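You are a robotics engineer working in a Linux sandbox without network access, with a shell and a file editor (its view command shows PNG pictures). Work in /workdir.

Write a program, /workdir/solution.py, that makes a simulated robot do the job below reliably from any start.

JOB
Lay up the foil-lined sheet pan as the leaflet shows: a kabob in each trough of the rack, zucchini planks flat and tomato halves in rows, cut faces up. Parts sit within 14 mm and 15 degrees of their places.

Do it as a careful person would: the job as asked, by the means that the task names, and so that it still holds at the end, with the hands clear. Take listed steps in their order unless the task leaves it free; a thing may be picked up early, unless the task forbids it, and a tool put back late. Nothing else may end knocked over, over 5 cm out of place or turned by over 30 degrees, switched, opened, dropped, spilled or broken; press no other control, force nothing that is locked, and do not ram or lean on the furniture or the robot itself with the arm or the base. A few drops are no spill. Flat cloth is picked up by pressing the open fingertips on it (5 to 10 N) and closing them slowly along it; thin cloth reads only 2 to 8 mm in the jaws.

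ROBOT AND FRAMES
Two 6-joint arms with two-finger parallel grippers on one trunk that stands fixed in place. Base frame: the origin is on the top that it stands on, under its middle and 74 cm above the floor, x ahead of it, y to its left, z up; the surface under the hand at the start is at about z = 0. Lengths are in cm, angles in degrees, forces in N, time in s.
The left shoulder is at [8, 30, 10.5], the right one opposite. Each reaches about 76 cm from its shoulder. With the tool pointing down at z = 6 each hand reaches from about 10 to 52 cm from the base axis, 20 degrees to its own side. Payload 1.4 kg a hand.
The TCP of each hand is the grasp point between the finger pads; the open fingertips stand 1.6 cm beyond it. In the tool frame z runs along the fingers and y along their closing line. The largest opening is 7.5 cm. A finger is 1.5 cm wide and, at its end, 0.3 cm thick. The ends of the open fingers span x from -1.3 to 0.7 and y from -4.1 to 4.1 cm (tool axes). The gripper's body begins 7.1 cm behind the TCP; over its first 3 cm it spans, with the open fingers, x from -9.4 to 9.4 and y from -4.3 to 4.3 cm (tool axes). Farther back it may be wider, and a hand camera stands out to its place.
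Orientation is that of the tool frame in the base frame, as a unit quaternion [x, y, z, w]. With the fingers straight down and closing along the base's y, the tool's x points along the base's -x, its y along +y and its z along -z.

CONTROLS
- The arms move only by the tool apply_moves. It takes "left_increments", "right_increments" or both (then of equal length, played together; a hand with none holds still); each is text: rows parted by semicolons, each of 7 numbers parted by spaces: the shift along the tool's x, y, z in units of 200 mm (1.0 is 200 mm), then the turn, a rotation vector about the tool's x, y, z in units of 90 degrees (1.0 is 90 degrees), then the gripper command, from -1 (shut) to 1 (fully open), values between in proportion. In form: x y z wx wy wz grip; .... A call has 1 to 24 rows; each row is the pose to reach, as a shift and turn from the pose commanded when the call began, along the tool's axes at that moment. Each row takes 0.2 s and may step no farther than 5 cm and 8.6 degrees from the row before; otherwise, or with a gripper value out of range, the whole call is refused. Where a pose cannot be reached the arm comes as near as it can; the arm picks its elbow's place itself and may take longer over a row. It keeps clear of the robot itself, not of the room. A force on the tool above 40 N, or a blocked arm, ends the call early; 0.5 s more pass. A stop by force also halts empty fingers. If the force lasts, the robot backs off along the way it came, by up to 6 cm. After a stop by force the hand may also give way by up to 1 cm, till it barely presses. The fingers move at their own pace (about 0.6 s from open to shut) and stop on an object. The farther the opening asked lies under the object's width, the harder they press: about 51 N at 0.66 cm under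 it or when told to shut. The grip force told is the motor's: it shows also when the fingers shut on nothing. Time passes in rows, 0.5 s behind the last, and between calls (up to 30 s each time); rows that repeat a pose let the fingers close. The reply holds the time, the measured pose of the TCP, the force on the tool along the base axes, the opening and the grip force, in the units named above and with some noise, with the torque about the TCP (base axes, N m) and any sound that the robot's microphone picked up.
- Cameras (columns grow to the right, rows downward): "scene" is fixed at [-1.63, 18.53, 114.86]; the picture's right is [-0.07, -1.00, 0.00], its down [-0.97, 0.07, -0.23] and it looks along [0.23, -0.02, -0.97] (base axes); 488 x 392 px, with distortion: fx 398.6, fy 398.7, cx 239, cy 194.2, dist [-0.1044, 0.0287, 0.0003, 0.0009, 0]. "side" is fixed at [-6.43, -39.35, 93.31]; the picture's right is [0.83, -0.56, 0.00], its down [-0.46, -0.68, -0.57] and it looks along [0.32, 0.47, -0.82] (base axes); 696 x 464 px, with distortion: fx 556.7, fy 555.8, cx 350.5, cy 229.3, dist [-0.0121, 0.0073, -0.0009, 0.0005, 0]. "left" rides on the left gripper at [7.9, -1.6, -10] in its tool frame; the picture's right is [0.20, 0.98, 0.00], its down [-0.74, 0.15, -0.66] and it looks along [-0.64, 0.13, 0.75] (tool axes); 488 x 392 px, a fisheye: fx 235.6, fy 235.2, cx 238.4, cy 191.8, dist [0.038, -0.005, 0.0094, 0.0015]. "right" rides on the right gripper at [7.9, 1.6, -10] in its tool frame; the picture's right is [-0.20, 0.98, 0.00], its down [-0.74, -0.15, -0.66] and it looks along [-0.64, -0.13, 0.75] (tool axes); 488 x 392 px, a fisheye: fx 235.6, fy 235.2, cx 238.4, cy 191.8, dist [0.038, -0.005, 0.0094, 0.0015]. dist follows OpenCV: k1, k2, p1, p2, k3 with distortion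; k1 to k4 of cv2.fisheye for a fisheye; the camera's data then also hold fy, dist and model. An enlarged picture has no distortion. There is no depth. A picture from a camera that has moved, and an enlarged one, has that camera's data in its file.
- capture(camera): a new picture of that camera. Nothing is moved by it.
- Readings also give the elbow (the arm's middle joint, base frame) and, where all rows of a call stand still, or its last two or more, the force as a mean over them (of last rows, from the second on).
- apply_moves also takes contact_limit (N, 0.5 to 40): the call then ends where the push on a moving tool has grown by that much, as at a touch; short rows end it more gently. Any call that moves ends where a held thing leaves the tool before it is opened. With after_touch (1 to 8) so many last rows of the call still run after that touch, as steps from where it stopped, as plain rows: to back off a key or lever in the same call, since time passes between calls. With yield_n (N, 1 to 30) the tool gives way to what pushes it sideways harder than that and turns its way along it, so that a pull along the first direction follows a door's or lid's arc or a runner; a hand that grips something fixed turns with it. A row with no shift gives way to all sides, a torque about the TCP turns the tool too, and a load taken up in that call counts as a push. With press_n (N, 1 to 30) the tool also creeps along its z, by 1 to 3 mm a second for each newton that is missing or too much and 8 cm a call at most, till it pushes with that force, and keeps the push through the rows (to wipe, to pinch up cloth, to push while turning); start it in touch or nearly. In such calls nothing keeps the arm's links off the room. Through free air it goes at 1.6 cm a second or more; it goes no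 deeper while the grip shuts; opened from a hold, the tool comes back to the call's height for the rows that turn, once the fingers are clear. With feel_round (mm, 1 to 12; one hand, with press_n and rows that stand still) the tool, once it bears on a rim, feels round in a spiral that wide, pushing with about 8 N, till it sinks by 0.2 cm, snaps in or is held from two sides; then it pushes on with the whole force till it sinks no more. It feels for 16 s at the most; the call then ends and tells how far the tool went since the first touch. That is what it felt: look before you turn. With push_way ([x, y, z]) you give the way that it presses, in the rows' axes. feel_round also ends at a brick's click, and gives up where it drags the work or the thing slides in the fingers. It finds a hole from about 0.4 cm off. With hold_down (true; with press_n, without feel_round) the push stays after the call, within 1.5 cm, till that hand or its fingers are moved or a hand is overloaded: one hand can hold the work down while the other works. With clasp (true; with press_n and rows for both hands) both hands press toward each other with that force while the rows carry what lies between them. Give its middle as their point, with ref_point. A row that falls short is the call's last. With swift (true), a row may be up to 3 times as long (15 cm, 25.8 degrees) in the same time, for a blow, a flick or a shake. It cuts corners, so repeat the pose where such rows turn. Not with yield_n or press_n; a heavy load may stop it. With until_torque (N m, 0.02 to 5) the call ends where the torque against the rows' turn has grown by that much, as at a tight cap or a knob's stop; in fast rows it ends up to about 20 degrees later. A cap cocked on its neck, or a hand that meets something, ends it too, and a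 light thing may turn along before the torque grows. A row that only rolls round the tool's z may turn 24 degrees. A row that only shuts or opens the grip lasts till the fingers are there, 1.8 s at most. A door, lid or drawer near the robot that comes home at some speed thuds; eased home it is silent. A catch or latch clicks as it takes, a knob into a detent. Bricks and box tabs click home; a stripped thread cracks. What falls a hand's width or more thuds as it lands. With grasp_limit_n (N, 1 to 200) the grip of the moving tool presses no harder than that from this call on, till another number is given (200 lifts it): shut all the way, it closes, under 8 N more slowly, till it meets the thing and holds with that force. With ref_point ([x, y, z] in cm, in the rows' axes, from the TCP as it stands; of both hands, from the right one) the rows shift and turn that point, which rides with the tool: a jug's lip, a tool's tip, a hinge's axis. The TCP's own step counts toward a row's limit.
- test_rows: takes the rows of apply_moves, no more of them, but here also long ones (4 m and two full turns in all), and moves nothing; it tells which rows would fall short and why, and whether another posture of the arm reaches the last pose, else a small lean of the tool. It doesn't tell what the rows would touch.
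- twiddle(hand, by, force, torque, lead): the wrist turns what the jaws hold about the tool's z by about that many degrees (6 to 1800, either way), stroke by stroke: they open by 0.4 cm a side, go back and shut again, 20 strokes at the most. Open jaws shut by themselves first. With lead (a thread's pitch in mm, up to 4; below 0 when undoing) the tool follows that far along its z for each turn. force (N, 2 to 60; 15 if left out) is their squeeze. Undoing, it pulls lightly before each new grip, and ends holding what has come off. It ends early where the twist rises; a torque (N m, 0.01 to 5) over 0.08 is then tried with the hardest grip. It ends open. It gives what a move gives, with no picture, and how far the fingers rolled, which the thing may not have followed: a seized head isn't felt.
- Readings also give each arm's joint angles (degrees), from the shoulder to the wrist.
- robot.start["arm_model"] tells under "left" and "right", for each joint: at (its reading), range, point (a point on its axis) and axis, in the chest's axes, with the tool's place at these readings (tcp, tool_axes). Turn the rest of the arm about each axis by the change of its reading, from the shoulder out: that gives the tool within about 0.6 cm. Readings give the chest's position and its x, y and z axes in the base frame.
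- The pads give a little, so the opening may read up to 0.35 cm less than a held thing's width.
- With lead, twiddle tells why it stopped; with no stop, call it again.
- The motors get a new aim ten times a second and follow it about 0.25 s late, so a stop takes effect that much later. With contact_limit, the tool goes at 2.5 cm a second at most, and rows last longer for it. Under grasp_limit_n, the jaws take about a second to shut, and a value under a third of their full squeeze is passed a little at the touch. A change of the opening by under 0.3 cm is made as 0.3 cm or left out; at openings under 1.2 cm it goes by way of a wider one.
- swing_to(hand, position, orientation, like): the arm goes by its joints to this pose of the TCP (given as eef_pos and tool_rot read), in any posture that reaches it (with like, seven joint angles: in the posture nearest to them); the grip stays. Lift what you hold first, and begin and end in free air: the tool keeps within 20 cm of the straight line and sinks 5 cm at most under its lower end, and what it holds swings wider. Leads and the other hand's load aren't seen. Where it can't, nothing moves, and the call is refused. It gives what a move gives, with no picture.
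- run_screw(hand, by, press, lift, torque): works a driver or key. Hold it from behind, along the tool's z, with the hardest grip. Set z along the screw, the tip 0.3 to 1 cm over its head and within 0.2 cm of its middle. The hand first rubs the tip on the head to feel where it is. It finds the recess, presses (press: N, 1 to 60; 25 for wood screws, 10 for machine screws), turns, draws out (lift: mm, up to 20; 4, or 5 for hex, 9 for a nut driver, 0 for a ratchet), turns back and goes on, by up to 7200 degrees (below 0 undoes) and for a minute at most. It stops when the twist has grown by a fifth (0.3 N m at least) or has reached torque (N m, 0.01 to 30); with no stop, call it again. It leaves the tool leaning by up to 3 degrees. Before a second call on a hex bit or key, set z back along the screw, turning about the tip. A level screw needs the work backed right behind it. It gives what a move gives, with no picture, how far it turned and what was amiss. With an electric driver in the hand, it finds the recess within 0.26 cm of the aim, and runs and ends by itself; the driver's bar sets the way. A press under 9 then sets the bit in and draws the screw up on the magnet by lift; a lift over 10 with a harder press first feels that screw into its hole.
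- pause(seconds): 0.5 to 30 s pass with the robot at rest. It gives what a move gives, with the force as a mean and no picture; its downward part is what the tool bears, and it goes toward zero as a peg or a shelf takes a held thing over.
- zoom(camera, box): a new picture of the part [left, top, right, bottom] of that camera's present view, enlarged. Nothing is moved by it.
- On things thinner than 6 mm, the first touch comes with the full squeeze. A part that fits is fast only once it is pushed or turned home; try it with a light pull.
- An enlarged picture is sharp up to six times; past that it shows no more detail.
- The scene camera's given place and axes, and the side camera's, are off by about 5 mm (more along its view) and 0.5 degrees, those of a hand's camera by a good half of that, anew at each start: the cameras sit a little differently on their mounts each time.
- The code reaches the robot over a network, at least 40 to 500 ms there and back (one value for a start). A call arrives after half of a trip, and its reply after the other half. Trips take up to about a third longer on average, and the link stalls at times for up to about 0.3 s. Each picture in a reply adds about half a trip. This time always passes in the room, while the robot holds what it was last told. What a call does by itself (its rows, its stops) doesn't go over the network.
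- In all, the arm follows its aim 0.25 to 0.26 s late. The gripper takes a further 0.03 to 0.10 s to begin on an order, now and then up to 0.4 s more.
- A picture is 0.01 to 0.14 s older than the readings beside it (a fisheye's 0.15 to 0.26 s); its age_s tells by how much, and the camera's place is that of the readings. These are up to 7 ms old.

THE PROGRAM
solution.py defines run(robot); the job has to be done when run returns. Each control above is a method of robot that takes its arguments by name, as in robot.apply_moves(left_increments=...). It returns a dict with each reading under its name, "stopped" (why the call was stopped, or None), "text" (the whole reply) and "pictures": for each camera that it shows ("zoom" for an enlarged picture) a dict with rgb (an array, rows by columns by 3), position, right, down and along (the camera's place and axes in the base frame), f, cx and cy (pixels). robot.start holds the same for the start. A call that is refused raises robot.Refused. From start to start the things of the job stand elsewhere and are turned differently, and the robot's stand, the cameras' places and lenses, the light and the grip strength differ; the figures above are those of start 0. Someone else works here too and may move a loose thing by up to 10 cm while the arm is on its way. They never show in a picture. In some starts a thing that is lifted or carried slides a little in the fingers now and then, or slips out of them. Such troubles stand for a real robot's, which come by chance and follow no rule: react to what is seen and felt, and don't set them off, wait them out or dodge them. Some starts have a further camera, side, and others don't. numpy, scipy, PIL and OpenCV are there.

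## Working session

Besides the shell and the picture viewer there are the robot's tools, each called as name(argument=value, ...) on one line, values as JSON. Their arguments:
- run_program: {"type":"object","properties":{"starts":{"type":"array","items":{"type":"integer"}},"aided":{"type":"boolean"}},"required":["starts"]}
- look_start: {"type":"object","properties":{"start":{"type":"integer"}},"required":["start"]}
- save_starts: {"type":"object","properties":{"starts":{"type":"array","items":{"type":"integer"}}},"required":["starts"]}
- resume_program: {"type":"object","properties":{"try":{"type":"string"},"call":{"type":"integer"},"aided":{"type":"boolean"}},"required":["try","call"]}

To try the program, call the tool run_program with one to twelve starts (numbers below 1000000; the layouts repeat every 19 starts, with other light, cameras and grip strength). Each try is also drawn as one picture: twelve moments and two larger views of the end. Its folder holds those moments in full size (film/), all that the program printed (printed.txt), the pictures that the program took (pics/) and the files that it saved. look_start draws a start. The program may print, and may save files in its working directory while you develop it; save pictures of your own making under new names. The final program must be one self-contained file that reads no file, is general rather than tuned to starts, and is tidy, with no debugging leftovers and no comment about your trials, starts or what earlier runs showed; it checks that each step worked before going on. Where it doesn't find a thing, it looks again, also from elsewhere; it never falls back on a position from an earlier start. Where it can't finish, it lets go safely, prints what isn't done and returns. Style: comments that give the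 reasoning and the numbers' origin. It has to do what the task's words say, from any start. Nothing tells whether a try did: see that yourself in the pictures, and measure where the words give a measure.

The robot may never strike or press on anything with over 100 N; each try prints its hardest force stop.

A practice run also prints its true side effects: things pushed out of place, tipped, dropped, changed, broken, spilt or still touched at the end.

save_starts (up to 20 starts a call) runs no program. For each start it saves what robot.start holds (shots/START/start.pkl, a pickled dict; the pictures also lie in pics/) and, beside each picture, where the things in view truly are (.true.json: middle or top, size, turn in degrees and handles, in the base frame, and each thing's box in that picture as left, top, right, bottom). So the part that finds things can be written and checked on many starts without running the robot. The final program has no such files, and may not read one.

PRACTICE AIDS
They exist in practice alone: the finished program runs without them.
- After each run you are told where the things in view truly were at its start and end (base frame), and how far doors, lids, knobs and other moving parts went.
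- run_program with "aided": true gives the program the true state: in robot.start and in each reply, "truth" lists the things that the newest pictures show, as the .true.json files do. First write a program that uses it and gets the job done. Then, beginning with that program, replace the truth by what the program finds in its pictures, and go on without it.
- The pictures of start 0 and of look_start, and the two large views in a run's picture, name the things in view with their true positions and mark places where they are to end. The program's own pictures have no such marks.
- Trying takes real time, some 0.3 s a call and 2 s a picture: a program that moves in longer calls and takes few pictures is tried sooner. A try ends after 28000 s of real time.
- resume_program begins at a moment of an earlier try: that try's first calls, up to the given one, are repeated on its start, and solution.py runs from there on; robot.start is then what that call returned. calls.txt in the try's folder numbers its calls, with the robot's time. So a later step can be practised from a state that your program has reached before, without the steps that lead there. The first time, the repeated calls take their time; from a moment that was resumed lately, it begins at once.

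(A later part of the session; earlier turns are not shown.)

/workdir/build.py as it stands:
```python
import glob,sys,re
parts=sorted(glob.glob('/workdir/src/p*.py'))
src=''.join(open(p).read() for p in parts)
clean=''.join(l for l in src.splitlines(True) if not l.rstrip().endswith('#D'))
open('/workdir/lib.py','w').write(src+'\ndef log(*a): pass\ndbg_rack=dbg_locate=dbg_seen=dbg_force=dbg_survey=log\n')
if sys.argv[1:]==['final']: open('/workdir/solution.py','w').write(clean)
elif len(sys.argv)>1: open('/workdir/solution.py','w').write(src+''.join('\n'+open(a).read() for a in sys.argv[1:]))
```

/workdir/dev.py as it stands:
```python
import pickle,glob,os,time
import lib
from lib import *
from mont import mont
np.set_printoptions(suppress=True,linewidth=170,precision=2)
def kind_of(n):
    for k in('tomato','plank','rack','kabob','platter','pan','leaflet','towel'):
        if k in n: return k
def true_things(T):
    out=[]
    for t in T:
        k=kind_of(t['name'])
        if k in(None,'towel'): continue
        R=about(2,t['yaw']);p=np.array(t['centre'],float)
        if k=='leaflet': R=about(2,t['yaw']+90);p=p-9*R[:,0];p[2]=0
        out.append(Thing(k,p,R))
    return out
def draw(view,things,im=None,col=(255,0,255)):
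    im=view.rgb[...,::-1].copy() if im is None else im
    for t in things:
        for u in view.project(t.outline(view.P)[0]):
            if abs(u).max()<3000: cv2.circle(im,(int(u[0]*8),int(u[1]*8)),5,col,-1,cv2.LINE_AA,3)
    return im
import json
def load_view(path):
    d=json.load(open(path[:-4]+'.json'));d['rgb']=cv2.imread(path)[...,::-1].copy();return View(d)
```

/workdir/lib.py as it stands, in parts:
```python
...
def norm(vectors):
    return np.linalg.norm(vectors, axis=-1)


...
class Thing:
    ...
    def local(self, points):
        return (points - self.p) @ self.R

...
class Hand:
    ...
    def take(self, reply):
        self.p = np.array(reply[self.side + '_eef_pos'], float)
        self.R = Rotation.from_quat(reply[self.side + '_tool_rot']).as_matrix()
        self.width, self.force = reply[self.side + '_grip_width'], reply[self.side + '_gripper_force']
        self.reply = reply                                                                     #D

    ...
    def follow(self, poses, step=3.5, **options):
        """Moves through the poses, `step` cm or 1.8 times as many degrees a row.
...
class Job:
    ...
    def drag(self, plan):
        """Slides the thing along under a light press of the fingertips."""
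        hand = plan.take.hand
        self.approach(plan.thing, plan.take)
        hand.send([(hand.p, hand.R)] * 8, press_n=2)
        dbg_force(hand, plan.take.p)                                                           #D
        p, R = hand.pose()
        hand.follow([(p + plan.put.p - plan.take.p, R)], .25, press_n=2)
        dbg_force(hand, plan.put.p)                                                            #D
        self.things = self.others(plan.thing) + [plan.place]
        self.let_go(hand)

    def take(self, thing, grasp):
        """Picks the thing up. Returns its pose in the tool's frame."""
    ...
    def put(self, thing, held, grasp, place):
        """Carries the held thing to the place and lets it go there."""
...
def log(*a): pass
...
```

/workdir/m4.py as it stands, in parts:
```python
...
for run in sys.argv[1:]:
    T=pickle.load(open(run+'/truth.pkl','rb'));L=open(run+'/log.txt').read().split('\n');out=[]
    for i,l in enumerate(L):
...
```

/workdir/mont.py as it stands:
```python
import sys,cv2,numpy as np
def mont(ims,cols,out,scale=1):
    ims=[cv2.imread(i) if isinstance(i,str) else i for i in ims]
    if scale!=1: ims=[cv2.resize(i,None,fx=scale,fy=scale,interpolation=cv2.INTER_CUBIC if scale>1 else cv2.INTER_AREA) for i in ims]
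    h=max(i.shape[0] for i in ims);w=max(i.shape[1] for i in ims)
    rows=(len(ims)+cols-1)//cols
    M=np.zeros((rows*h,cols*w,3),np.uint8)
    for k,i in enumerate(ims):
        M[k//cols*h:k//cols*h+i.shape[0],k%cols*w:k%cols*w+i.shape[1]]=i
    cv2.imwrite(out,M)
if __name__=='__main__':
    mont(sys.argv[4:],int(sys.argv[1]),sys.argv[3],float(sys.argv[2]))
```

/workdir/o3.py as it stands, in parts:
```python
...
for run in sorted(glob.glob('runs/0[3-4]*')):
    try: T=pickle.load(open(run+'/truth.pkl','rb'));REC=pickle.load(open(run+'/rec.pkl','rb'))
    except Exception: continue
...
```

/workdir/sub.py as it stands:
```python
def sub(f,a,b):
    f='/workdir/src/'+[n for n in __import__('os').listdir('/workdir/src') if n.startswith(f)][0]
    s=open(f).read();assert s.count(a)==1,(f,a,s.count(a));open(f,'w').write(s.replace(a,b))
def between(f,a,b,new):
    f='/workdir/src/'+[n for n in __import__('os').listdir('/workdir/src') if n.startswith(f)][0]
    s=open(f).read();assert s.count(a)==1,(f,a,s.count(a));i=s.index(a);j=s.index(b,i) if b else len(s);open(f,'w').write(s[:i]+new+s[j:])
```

resume_program(try="runs/054_start70", call=635, aided=true)

```text
start 70: the program ran to its end; ended at 1283 s after 43 calls; force stops 0; side effects: none; picture: runs/055_start70/film.png
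truly, at the start (base frame, cm): foil-lined sheet pan middle [38.2, 17.8, 1.2], turned 2.0 degrees; kabob rack middle [25.0, 47.6, 1.8], turned 25.0 degrees; shaped beef kabob middle [47.1, 56.3, 1.9], turned 148.0 degrees; zucchini plank middle [17.8, 11.2, 0.9], turned 89.0 degrees; shaped beef kabob middle [61.5, 52.1, 1.5], turned 45.0 degrees; zucchini plank middle [36.1, -8.4, 1.3], turned -93.0 degrees; shaped beef kabob middle [36.9, 69.9, 1.5], turned 155.0 degrees; zucchini plank middle [46.9, -19.1, 1.3], turned 179.0 degrees; shaped beef kabob middle [48.3, 42.0, 1.9], turned -6.0 degrees; zucchini plank middle [49.3, -8.4, 1.3], turned -95.0 degrees; tomato half middle [16.2, 0.8, 1.2], turned -113.0 degrees; tomato half middle [27.4, -14.5, 1.6], turned 56.0 degrees; tomato half middle [57.8, -12.7, 1.2], turned -11.0 degrees; checked tea towel middle [35.6, -44.0, 1.8], its own corners [[32.6, -36.0, 0.1], [26.8, -41.8, 1.8], [42.5, -54.5, 0.1], [49.5, -39.7, 0.1]], 33% lying open; vegetable platter middle [39.4, -13.5, 0.6], turned -90.0 degrees; meat platter middle [39.4, 49.5, 0.6], turned -90.0 degrees
truly, at the end (base frame, cm): foil-lined sheet pan middle [38.3, 17.8, 1.2], turned 2.0 degrees; kabob rack middle [38.0, 26.2, 1.7], turned 92.0 degrees; shaped beef kabob middle [40.4, 26.1, 2.9], turned 92.0 degrees; zucchini plank middle [20.1, 11.3, 0.9], turned 91.0 degrees; shaped beef kabob middle [30.9, 26.0, 2.9], turned -88.0 degrees; zucchini plank middle [45.9, 14.2, 1.3], turned -88.0 degrees; shaped beef kabob middle [35.5, 26.1, 2.9], turned 92.0 degrees; zucchini plank middle [36.0, 13.9, 1.3], turned -88.0 degrees; shaped beef kabob middle [45.1, 26.3, 2.9], turned 92.0 degrees; zucchini plank middle [41.1, 14.1, 1.3], turned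 -88.0 degrees; tomato half middle [16.2, 0.8, 1.2], turned -113.0 degrees; tomato half middle [27.4, -14.5, 1.6], turned 56.0 degrees; tomato half middle [57.8, -12.7, 1.2], turned -11.0 degrees; vegetable platter middle [39.4, -13.5, 0.6], turned -90.0 degrees; meat platter middle [39.4, 49.5, 0.6], turned -90.0 degrees
start [24.71 12.38  4.32] [0.5, -0.7, 1.1] [([24.3, 11.7, 0.9], 90.0)]
  [0.2, 0.2, 3.0] chest axes: [[1.0, 0.0, 0.0], [0.0, 1.0, 0.0], [0.0, 0.0, 1.0]]
press 3 [24.68 12.4   3.49] [0.2, -0.3, 2.6] [([24.3, 11.7, 0.9], 90.0)]
  [0.9, -0.6, 2.7]
slid [23.18 12.29  3.52] [1.4, -0.1, 3.6] [([23.0, 11.5, 0.9], 90.0)]
  [0.6, -0.3, 6.5] chest axes: [[1.0, 0.0, 0.0], [0.0, 1.0, 0.0], [0.0, 0.0, 1.0]]
press 4 [23.25 12.19  3.49] [0.2, 0.4, 5.3] [([23.0, 11.5, 0.9], 90.0)]
  [2.7, -0.4, 4.1]
slid [21.93 12.13  3.51] [2.0, -1.4, 4.8] [([21.9, 11.5, 0.9], 90.0)]
  [1.0, -0.6, 5.7] chest axes: [[1.0, 0.0, 0.0], [0.0, 1.0, 0.0], [0.0, 0.0, 1.0]]
press 5 [22.34 12.16  3.46] [0.7, -0.6, 5.5] [([21.9, 11.5, 0.9], 91.0)]
  [3.1, 0.5, 5.0]
slid [21.26 12.16  3.51] [2.6, 0.7, 5.6] [([21.1, 11.4, 0.9], 90.0)]
  [1.9, -0.6, 6.3] chest axes: [[1.0, 0.0, 0.0001], [0.0, 1.0, 0.0], [-0.0001, 0.0, 1.0]]
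press 6 [21.34 12.09  3.48] [1.5, -1.1, 6.9] [([21.0, 11.4, 0.9], 91.0)]
  [2.6, -0.5, 7.6]
slid [20.31 12.06  3.48] [2.8, 0.1, 6.0] [([20.2, 11.3, 0.9], 90.0)]
```

```bash
cd /workdir; python3 - <<'E'
from sub import *
sub('p6','''        """Slides the thing along under a light press of the fingertips."""
''','''        """Slides the thing along under the fingertips. Less than 3 N is lost in the joints' friction."""
''')
sub('p6',"* 8, press_n=2)","* 18, press_n=3)")
sub('p6',"hand.follow([(p + plan.put.p - plan.take.p, R)], .25, press_n=2)","hand.follow([(p + 1.25 * (plan.put.p - plan.take.p), R)], .2, press_n=3)      # the soft arm trails")
E
python3 build.py shim.py
```

```text
(no output)
```

run_program(starts=[243,256,252], aided=true)

```text
start 243: the program ran to its end; ended at 3713 s after 1819 calls; force stops 0; side effects: none; picture: runs/056_start243/film.png
truly, at the start (base frame, cm): foil-lined sheet pan middle [37.8, -1.9, 1.2], turned 1.0 degrees; kabob rack middle [32.2, 28.5, 1.7], turned 1.0 degrees; shaped beef kabob middle [46.3, 37.0, 1.9], turned 3.0 degrees; zucchini plank middle [8.6, -12.2, 0.9], turned 35.0 degrees; shaped beef kabob middle [45.8, 31.6, 1.9], turned -1.0 degrees; zucchini plank middle [31.2, -25.2, 1.3], turned -3.0 degrees; shaped beef kabob middle [46.5, 22.6, 1.9], turned -86.0 degrees; zucchini plank middle [61.6, -32.1, 0.9], turned -104.0 degrees; shaped beef kabob middle [59.2, 34.3, 1.5], turned -79.0 degrees; zucchini plank middle [49.3, -28.4, 1.3], turned -95.0 degrees; tomato half middle [30.9, -39.5, 1.6], turned -90.0 degrees; tomato half middle [40.0, -37.7, 1.6], turned 113.0 degrees; tomato half middle [50.9, -42.0, 1.6], turned -63.0 degrees; meat platter middle [39.0, 28.7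, 0.6], turned -89.0 degrees; vegetable platter middle [39.4, -33.5, 0.6], turned -90.0 degrees; checked tea towel middle [35.6, -64.0, 1.8], its own corners [[32.6, -56.0, 0.1], [26.8, -61.8, 1.8], [42.5, -74.5, 0.1], [49.5, -59.7, 0.1]], 33% lying open
truly, at the end (base frame, cm): foil-lined sheet pan middle [44.9, -0.5, 1.2], turned 7.0 degrees; kabob rack middle [44.0, 7.9, 1.7], turned -83.0 degrees; shaped beef kabob middle [41.6, 7.7, 2.8], turned -83.0 degrees; zucchini plank middle [30.1, -5.2, 0.9], turned 94.0 degrees; shaped beef kabob middle [46.4, 8.0, 2.8], turned -83.0 degrees; zucchini plank middle [48.7, -3.5, 1.3], turned 91.0 degrees; shaped beef kabob middle [51.2, 8.5, 2.8], turned 97.0 degrees; zucchini plank middle [44.7, -5.7, 1.3], turned 89.0 degrees; shaped beef kabob middle [36.9, 6.7, 2.8], turned 97.0 degrees; zucchini plank middle [52.8, -3.3, 1.3], turned -84.0 degrees; tomato half middle [30.9, -39.5, 1.6], turned -90.0 degrees; tomato half middle [40.0, -37.7, 1.6], turned 113.0 degrees; tomato half middle [50.9, -42.0, 1.6], turned -63.0 degrees
The kabob needs another try: it is not where it was seen.
The plank needs another try: the held thing left the tool.
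The plank needs another try: it is not where it was seen.
The plank needs another try: the force on the tool changed by as much as was asked.
The plank needs another try: the force on the tool changed by as much as was asked.
The plank needs another try: the force on the tool changed by as much as was asked.
The plank needs another try: the force on the tool changed by as much as was asked.
The plank needs another try: the force on the tool changed by as much as was asked.
Not in place: 2 x kabob, 3 x plank, 3 x tomato

start 256: the program ran to its end; ended at 2995 s after 1784 calls; force stops 0; side effects: none; picture: runs/056_start256/film.png
truly, at the start (base frame, cm): foil-lined sheet pan middle [37.4, 3.0, 1.2], turned 0.0 degrees; kabob rack middle [25.1, 34.3, 1.8], turned 5.0 degrees; shaped beef kabob middle [59.8, 35.8, 1.5], turned -19.0 degrees; zucchini plank middle [13.4, -2.8, 0.9], turned -67.0 degrees; shaped beef kabob middle [39.3, 42.3, 1.9], turned -153.0 degrees; zucchini plank middle [36.1, -23.4, 1.3], turned -93.0 degrees; shaped beef kabob middle [44.2, 36.6, 1.9], turned 19.0 degrees; zucchini plank middle [42.7, -24.2, 1.3], turned -88.0 degrees; shaped beef kabob middle [42.4, 29.5, 1.9], turned -150.0 degrees; zucchini plank middle [49.3, -23.4, 1.3], turned -95.0 degrees; tomato half middle [35.7, -34.6, 1.6], turned -126.0 degrees; tomato half middle [61.1, -21.6, 1.2], turned 54.0 degrees; tomato half middle [51.5, -37.6, 1.6], turned -174.0 degrees; vegetable platter middle [39.4, -28.5, 0.6], turned -90.0 degrees; meat platter middle [36.2, 37.0, 0.6], turned -73.0 degrees; checked tea towel middle [35.6, -59.0, 1.8], its own corners [[32.6, -51.0, 0.1], [26.8, -56.8, 1.8], [42.5, -69.5, 0.1], [49.5, -54.7, 0.1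]], 33% lying open
truly, at the end (base frame, cm): foil-lined sheet pan middle [37.4, 3.0, 1.2], turned 0.0 degrees; kabob rack middle [37.0, 11.9, 1.7], turned -90.0 degrees; shaped beef kabob middle [34.7, 12.5, 2.9], turned -90.0 degrees; zucchini plank middle [34.0, -0.8, 1.3], turned -93.0 degrees; shaped beef kabob middle [39.3, 12.5, 2.9], turned 90.0 degrees; zucchini plank middle [39.8, -0.6, 1.3], turned -90.0 degrees; shaped beef kabob middle [44.2, 12.8, 2.9], turned -90.0 degrees; zucchini plank middle [45.5, -1.0, 1.3], turned -89.0 degrees; shaped beef kabob middle [29.8, 12.4, 2.9], turned 90.0 degrees; zucchini plank middle [10.5, -11.8, 0.9], turned -84.0 degrees; tomato half middle [35.7, -34.6, 1.6], turned -126.0 degrees; tomato half middle [61.1, -21.6, 1.2], turned 54.0 degrees; tomato half middle [30.7, -9.2, 1.6], turned -125.0 degrees
The rack needs another try: the held thing left the tool.
The kabob needs another try: it is not where it was seen.
The kabob needs another try: the held thing left the tool.
The kabob needs another try: the held thing left the tool.
The kabob needs another try: the held thing left the tool.
The kabob needs another try: the held thing left the tool.
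The kabob needs another try: the held thing left the tool.
The kabob needs another try: the held thing left the tool.
The kabob needs another try: the held thing left the tool.
The kabob needs another try: it is not where it was seen.
The plank needs another try: it is not where it was seen.
The plank needs another try: it is not where it was seen.
The plank needs another try: it is not where it was seen.
The plank needs another try: the jaws closed on nothing.
The plank needs another try: it is not where it was seen.
The plank needs another try: it is not where it was seen.
The plank needs another try: it is not where it was seen.
Not in place: 1 x plank, 2 x tomato

start 252: the program ran to its end; ended at 1844 s after 880 calls; force stops 0; side effects: none; picture: runs/056_start252/film.png
truly, at the start (base frame, cm): foil-lined sheet pan middle [38.6, -2.9, 1.2], turned 1.0 degrees; kabob rack middle [26.0, 34.9, 1.8], turned 144.0 degrees; shaped beef kabob middle [43.5, 47.0, 1.5], turned 124.0 degrees; zucchini plank middle [13.3, -4.8, 0.9], turned -83.0 degrees; shaped beef kabob middle [61.8, 32.9, 1.5], turned 70.0 degrees; zucchini plank middle [16.2, -28.3, 0.9], turned -115.0 degrees; shaped beef kabob middle [46.9, 26.8, 1.9], turned 2.0 degrees; zucchini plank middle [42.7, -29.2, 1.3], turned -88.0 degrees; shaped beef kabob middle [46.3, 21.4, 1.9], turned -2.0 degrees; zucchini plank middle [49.3, -28.4, 1.3], turned -95.0 degrees; tomato half middle [32.8, -39.5, 1.6], turned -94.0 degrees; tomato half middle [42.0, -52.8, 1.2], turned -136.0 degrees; tomato half middle [65.5, -31.0, 1.2], turned -125.0 degrees; meat platter middle [39.4, 29.5, 0.6], turned -90.0 degrees; vegetable platter middle [39.4, -33.5, 0.6], turned -90.0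 degrees; checked tea towel middle [35.6, -64.0, 1.8], its own corners [[32.6, -56.0, 0.1], [26.8, -61.8, 1.8], [42.5, -74.5, 0.1], [49.5, -59.7, 0.1]], 33% lying open
truly, at the end (base frame, cm): foil-lined sheet pan middle [38.6, -2.9, 1.2], turned 1.0 degrees; kabob rack middle [38.6, 5.7, 1.7], turned 92.0 degrees; shaped beef kabob middle [36.2, 4.9, 2.9], turned -88.0 degrees; zucchini plank middle [36.2, -6.2, 1.3], turned -88.0 degrees; shaped beef kabob middle [31.4, 4.6, 2.9], turned 92.0 degrees; zucchini plank middle [31.6, -6.4, 1.3], turned -88.0 degrees; shaped beef kabob middle [45.7, 5.8, 2.9], turned -88.0 degrees; zucchini plank middle [45.9, -6.0, 1.3], turned -87.0 degrees; shaped beef kabob middle [41.0, 5.1, 2.9], turned -88.0 degrees; zucchini plank middle [42.4, -5.5, 1.5], turned -89.0 degrees; tomato half middle [32.8, -39.5, 1.6], turned -94.0 degrees; tomato half middle [42.0, -52.8, 1.2], turned -136.0 degrees; tomato half middle [65.5, -31.0, 1.2], turned -125.0 degrees
The plank needs another try: it is not where it was seen.
The plank needs another try: it is not where it was seen.
The plank needs another try: it is not where it was seen.
The plank needs another try: it is not where it was seen.
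The plank needs another try: it is not where it was seen.
The plank needs another try: it is not where it was seen.
The plank needs another try: it is not where it was seen.
The plank needs another try: it is not where it was seen.
The plank needs another try: the force on the tool changed by as much as was asked.
The plank needs another try: it is not where it was seen.
The plank needs another try: it is not where it was seen.
The plank needs another try: the held thing left the tool.
The plank needs another try: the force on the tool changed by as much as was asked.
The plank needs another try: the force on the tool changed by as much as was asked.
The plank needs another try: it is not where it was seen.
Not in place: 1 x plank, 3 x tomato
```

```bash
cd /workdir
for s in 243 256 252; do ls runs/056_start$s/*survey.jpg | wc -l; done; f() { ls runs/056_start$1/*survey.jpg | sort -t/ -k3 -n | sed -n "$2p"; }; python3 mont.py 2 0.78 m.png $(f 243 1) $(f 243 12) $(f 256 1) $(f 256 14) $(f 252 1) $(f 252 14)
```

```text
81
65
48
```

View /workdir/m.png

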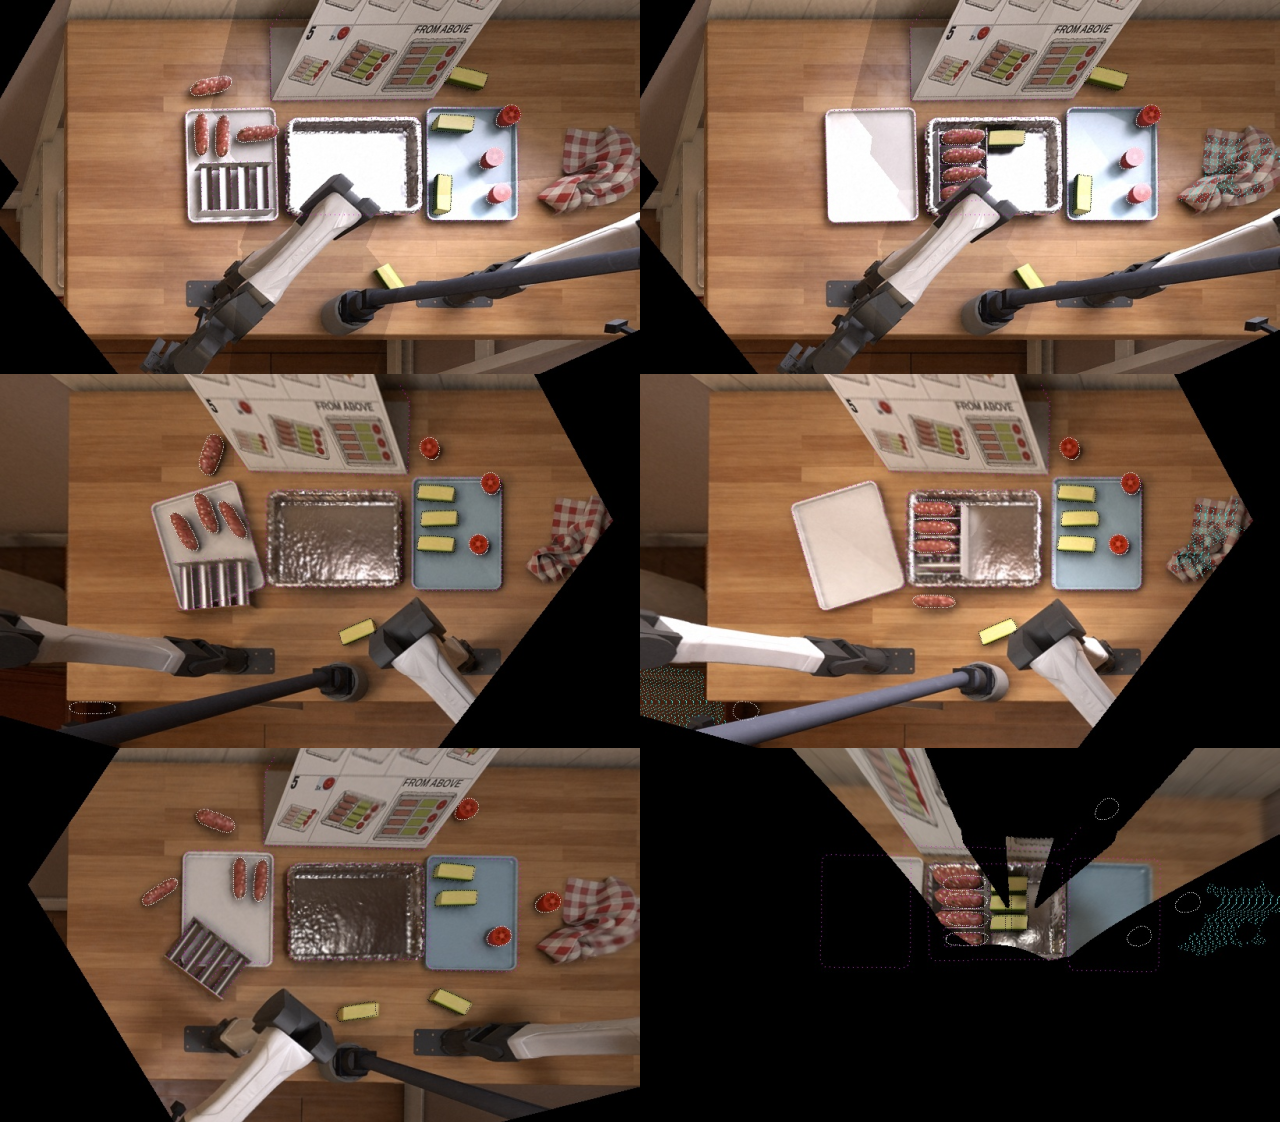

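```bash
cd /workdir; cat > tl.py <<'E'
"""timeline: per survey, true places of things (of a kind) against the survey's; python3 tl.py run kind [from to]"""
from dev import *
import sys,re
run,kinds=sys.argv[1],sys.argv[2].split(',');lo,hi=(map(int,sys.argv[3:5]) if sys.argv[3:] else (0,9999))
T=pickle.load(open(run+'/truth.pkl','rb'));REC={r[0]:r for r in pickle.load(open(run+'/rec.pkl','rb'))}
for l in open(run+'/log.txt'):
    w=l.split()
    if len(w)<3 or not w[1].isdigit() or not lo<=int(w[1])<=hi: continue
    n=int(w[1])
    if w[2]=='survey':
        tr=[]
        for m in range(n,n-8,-1):
            for t in T.get(m,[]):
                if not any(s['name']==t['name'] and norm(np.array(s['centre'])-t['centre'])<.5 for s in tr): tr.append(t)
        th=true_things(tr);S=[Thing(*t) for t in REC[n][1]]
        pt=[t for t in th if t.kind=='pan'];ps=[t for t in S if t.kind=='pan']
        if not pt or not ps: continue
        o=['pan%+.1f%+.1f/%+.1f'%(*(ps[0].p-pt[0].p)[:2],ps[0].yaw-pt[0].yaw)]
        for k in kinds:
            L=[ps[0].local(s.p)[:2] for s in S if s.kind==k];used=set()
            for t in sorted((t for t in th if t.kind==k),key=lambda t:-t.p[0]):
                q=pt[0].local(t.p)[:2];i=int(np.argmin([norm(x-q) for x in L])) if L else None
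                if i is None or norm(L[i]-q)>3: o.append('%s(%.1f,%.1f)MISS'%(k[0],*q))
                else: used.add(i);o.append('%s(%.1f,%.1f)%+.1f%+.1f'%(k[0],*q,*(L[i]-q)))
            o+=['%sFAKE(%.0f,%.0f)'%(k[0],*L[i]) for i in range(len(L)) if i not in used]
        print(n,*o)
    elif w[2] in('MOVE','STOPPED','SEARCH'): print('   ',re.sub(r'\s+',' ',l[5:]).replace('stopped in ','')[:125])
E
python3 tl.py runs/056_start252 rack,kabob 0 260; python3 tl.py runs/056_start252 plank 200 520
```

```text
11 pan-0.8-0.3/-0.5 r(-11.9,38.0)+0.1+0.0 k(23.8,35.4)+0.2+0.1 k(8.8,29.6)+0.1-0.0 k(8.1,24.2)+0.2-0.0 k(5.8,49.8)+0.1+0.1
40 pan-0.8-0.3/-0.5 r(-11.9,38.0)+0.1+0.0 k(23.8,35.4)+0.2+0.1 k(8.8,29.6)+0.2-0.0 k(8.1,24.2)+0.2-0.0 k(5.8,49.8)+0.2+0.1
     41 MOVE rack [25.63 34.75 1.98] 142.76 -> [37.71 5.31 1.7 ] left [ 0. 0. 0. -2.36 0.7 ] lean 0.0 skew 0 4.26 0.45 0.45 
73 pan-0.8-0.3/-0.5 r(0.1,8.6)-0.1-0.3 k(23.8,35.4)+0.2+0.1 k(8.8,29.6)+0.2+0.0 k(8.1,24.2)+0.2+0.0 k(5.8,49.8)+0.1+0.1
     74 MOVE kabob [46.54 26.42 1.95] 0.97 -> [44.78 5.16 2.9 ] left [10. 0. 0. 0. 0.9] lean 0.0 skew 0 4.3 0.35 0.29 
106 pan-0.8-0.3/-0.5 r(0.1,8.6)-0.1-0.7 k(23.8,35.4)+0.2+0.1 k(8.1,24.2)+0.2-0.1 k(7.2,8.5)-0.2+0.1 k(5.8,49.8)+0.1+0.1
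    107 MOVE kabob [45.91 20.98 1.95] 175.41 -> [40.04 4.73 2.9 ] left [10. 0. 0. 0. 0.9] lean -8.0 skew 0 5.1 0.89 0.29 
139 pan-0.8-0.2/-0.5 r(0.1,8.6)-0.1-0.8 k(23.8,35.4)+0.3-0.1 k(7.2,8.5)-0.1-0.7 k(5.8,49.8)+0.2-0.0 k(2.5,8.0)+0.1-0.6
    140 MOVE kabob [43.3 46.76 1.55] 122.33 -> [35.3 4.66 2.9 ] left [0. 0. 0. 0. 0.9] lean 0.0 skew 0 5.1 0.0 0.0 
175 pan-0.8-0.3/-0.5 r(0.1,8.6)-0.1-0.5 k(23.8,35.4)+0.3+0.0 k(7.2,8.5)-0.1-0.6 k(2.5,8.0)+0.0-0.5 k(-2.4,7.8)+0.0-0.1
    176 MOVE kabob [61.58 32.46 1.55] 69.08 -> [30.59 4.65 2.9 ] left [-10. 0. 0. 0. 0.6] lean 8.0 skew 0 5.1 1.09 0.9 
211 pan-0.8-0.2/-0.5 r(0.1,8.6)+0.1-0.5 k(7.2,8.5)+0.0-0.5 k(2.5,8.0)-0.1-0.0 k(-2.4,7.8)+0.1-0.0 k(-7.2,8.0)+0.1-0.1
    212 MOVE plank [ 41.51 -29.68 1.3 ] 90.67 -> [45.23 -6.71 1.3 ] right [10. 0. 0. 0. 1.] lean 0.0 skew 0 5.7 0.11 0.11 
245 pan-0.8-0.2/-0.5 r(0.1,8.6)+0.1-0.5 k(7.2,8.5)-0.2-0.1 k(2.5,8.0)-0.1-0.0 k(-2.4,7.8)-0.0-0.2 k(-7.2,8.0)+0.1-0.1
    246 MOVE plank [ 48.04 -28.82 1.57] 86.2 -> [40.29 -6.74 1.3 ] right [0. 0. 0. 0. 1.] lean 0.0 skew 0 4.9 0.24 0.0 
211 pan-0.8-0.2/-0.5 p(10.3,-25.7)-0.2-0.1 p(3.6,-26.4)-0.1-0.2 p(-22.8,-25.0)-0.2-0.0 p(-25.3,-1.5)+0.0+0.5
    212 MOVE plank [ 41.51 -29.68 1.3 ] 90.67 -> [45.23 -6.71 1.3 ] right [10. 0. 0. 0. 1.] lean 0.0 skew 0 5.7 0.11 0.11 
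245 pan-0.8-0.2/-0.5 p(10.3,-25.7)-0.2-0.1 p(7.2,-3.2)+0.2-0.6 p(-22.8,-25.0)-0.2-0.0 p(-25.3,-1.5)+0.0+0.5
    246 MOVE plank [ 48.04 -28.82 1.57] 86.2 -> [40.29 -6.74 1.3 ] right [0. 0. 0. 0. 1.] lean 0.0 skew 0 4.9 0.24 0.0 
283 pan-0.8-0.2/-0.5 p(7.2,-3.2)+0.2-0.6 p(2.5,-3.0)-0.5-0.7 p(-22.8,-25.0)-0.2-0.0 p(-25.3,-1.5)+0.0+0.5
    284 MOVE plank [12.5 -4.24 0.9 ] 100.07 -> [35.35 -6.78 1.3 ] right [0. 0. 0. 0. 0.5] lean 0.0 skew 0 5.7 0.75 1.75 
316 pan-0.8-0.2/-0.5 p(7.2,-3.2)+0.2-0.6 p(2.5,-3.0)MISS p(-2.4,-3.3)-0.5-0.6 p(-22.8,-25.0)-0.2+0.0 pFAKE(-0,-1) pFAKE(0,-7)
    317 MOVE plank [38.17 -9.66 1.3 ] 0.69 -> [30.42 -6.84 1.3 ] right [0. 0. 0. 0. 0.5] lean 0.0 skew 0 5.7 0.75 1.75 
335 pan-0.8-0.2/-0.5 p(7.2,-3.2)+0.3-0.6 p(2.5,-3.0)MISS p(-2.4,-3.3)-1.1+0.5 p(-22.8,-25.0)-0.2+0.0 pFAKE(0,-7) pFAKE(4,0)
335 pan-0.8-0.2/-0.5 p(7.2,-3.2)+0.3-0.6 p(2.5,-3.0)MISS p(-2.4,-3.3)-1.1+0.5 p(-22.8,-25.0)-0.2+0.0 pFAKE(0,-7) pFAKE(4,0)
    337 MOVE kabob [30.57 4.81 3.7 ] 88.97 -> [21.5 5. 1.55] left [0. 0. 0. 0. 0.9] lean 0.0 skew 0 3.7 0.73 0.0 
367 pan-0.8-0.3/-0.4 p(7.2,-3.2)+0.3-0.6 p(2.5,-3.0)MISS p(-2.4,-3.3)-0.5-0.5 p(-22.8,-25.0)-0.2+0.1 pFAKE(0,-1) pFAKE(0,-6)
    368 MOVE kabob [21.45 4.96 1.55] 90.12 -> [30.65 4.74 2.9 ] left [0. 0. 0. 0. 0.9] lean 0.0 skew 0 5.1 0.0 0.0 
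399 pan-0.8-0.2/-0.5 p(7.2,-3.2)+0.2-0.7 p(2.5,-3.0)MISS p(-2.4,-3.3)-0.5-0.6 p(-22.8,-25.0)-0.2-0.0 pFAKE(-0,-1) pFAKE(0,-7)
    400 MOVE plank [38.15 -9.64 1.3 ] 0.55 -> [30.43 -6.82 1.3 ] right [10. 0. 0. 0. 1.] lean 0.0 skew 0 5.7 1.25 0.74 
418 pan-0.8-0.3/-0.5 p(7.2,-3.2)+0.3-0.6 p(2.5,-3.0)MISS p(-2.4,-3.3)-0.5-0.5 p(-22.8,-25.0)-0.2+0.0 pFAKE(-0,-1) pFAKE(0,-7)
418 pan-0.8-0.3/-0.5 p(7.2,-3.2)+0.3-0.6 p(2.5,-3.0)MISS p(-2.4,-3.3)-0.5-0.5 p(-22.8,-25.0)-0.2+0.0 pFAKE(-0,-1) pFAKE(0,-7)
    419 MOVE plank [38.18 -9.67 1.3 ] 0.53 -> [30.41 -6.87 1.3 ] left [25. 0. 0. 0. 1.] lean 0.0 skew 0 5.7 0.73 1.71 
439 pan-0.8-0.2/-0.5 p(7.2,-3.2)+0.3-0.6 p(2.5,-3.0)MISS p(-2.4,-3.3)-0.5-0.5 p(-22.8,-25.0)-0.2+0.0 pFAKE(-0,-1) pFAKE(0,-7)
439 pan-0.8-0.2/-0.5 p(7.2,-3.2)+0.3-0.6 p(2.5,-3.0)MISS p(-2.4,-3.3)-0.5-0.5 p(-22.8,-25.0)-0.2+0.0 pFAKE(-0,-1) pFAKE(0,-7)
    440 MOVE plank [38.17 -9.65 1.3 ] 0.33 -> [30.41 -6.84 1.3 ] right [25. 0. 0. 0. 0.75] lean 0.0 skew 0 5.7 2.26 2.18 
458 pan-0.8-0.2/-0.4 p(7.2,-3.2)+0.3-0.7 p(2.5,-3.0)MISS p(-2.4,-3.3)-0.6-0.6 p(-22.8,-25.0)-0.2+0.0 pFAKE(-0,-1) pFAKE(0,-7)
458 pan-0.8-0.2/-0.4 p(7.2,-3.2)+0.3-0.7 p(2.5,-3.0)MISS p(-2.4,-3.3)-0.6-0.6 p(-22.8,-25.0)-0.2+0.0 pFAKE(-0,-1) pFAKE(0,-7)
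    459 MOVE plank [38.16 -9.64 1.3 ] 0.37 -> [30.41 -6.82 1.3 ] right [0. 0. 0. 0. 0.5] lean 0.0 skew 0 5.7 3.71 1.75 
477 pan-0.8-0.3/-0.5 p(7.2,-3.2)+0.2-0.6 p(2.5,-3.0)MISS p(-2.4,-3.3)-0.5-0.5 p(-22.8,-25.0)-0.2+0.0 pFAKE(-0,-1) pFAKE(0,-6)
477 pan-0.8-0.3/-0.5 p(7.2,-3.2)+0.2-0.6 p(2.5,-3.0)MISS p(-2.4,-3.3)-0.5-0.5 p(-22.8,-25.0)-0.2+0.0 pFAKE(-0,-1) pFAKE(0,-6)
    478 MOVE plank [38.16 -9.66 1.3 ] 0.62 -> [ 21.5 -15. 0.9] left [18. 0. 0. 0. 1.] lean 0.0 skew 0 5.7 1.73 0.36 
498 pan-0.8-0.3/-0.5 p(7.2,-3.2)+0.2-0.6 p(2.5,-3.0)MISS p(-2.4,-3.3)-0.5-0.5 p(-22.8,-25.0)-0.2+0.0 pFAKE(-0,-1) pFAKE(0,-6)
498 pan-0.8-0.3/-0.5 p(7.2,-3.2)+0.2-0.6 p(2.5,-3.0)MISS p(-2.4,-3.3)-0.5-0.5 p(-22.8,-25.0)-0.2+0.0 pFAKE(-0,-1) pFAKE(0,-6)
    499 MOVE plank [38.16 -9.65 1.3 ] 0.48 -> [30.42 -6.87 1.3 ] right [18. 0. 0. 0. 0.5] lean 0.0 skew -18 5.87 4.21 1.85 
517 pan-0.8-0.2/-0.5 p(7.2,-3.2)+0.2-0.6 p(2.5,-3.0)MISS p(-2.4,-3.3)-0.5-0.5 p(-22.8,-25.0)-0.2+0.0 pFAKE(-0,-1) pFAKE(0,-7)
517 pan-0.8-0.2/-0.5 p(7.2,-3.2)+0.2-0.6 p(2.5,-3.0)MISS p(-2.4,-3.3)-0.5-0.5 p(-22.8,-25.0)-0.2+0.0 pFAKE(-0,-1) pFAKE(0,-7)
    518 MOVE plank [38.17 -9.66 1.3 ] 0.63 -> [30.42 -6.85 1.3 ] left [18. 0. 0. 0. 1.] lean 0.0 skew 0 5.7 3.24 1.19 
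```

```bash
cd /workdir; wc -l src/*.py; ls runs | tail -8
```

```text
   63 src/p0_base.py
  117 src/p1_things.py
  203 src/p2_view.py
  246 src/p3_survey.py
  294 src/p4_arm.py
  322 src/p5_plan.py
  450 src/p6_job.py
 1695 total
049_start70
049_start76
053_start70
054_start70
055_start70
056_start243
056_start252
056_start256
```

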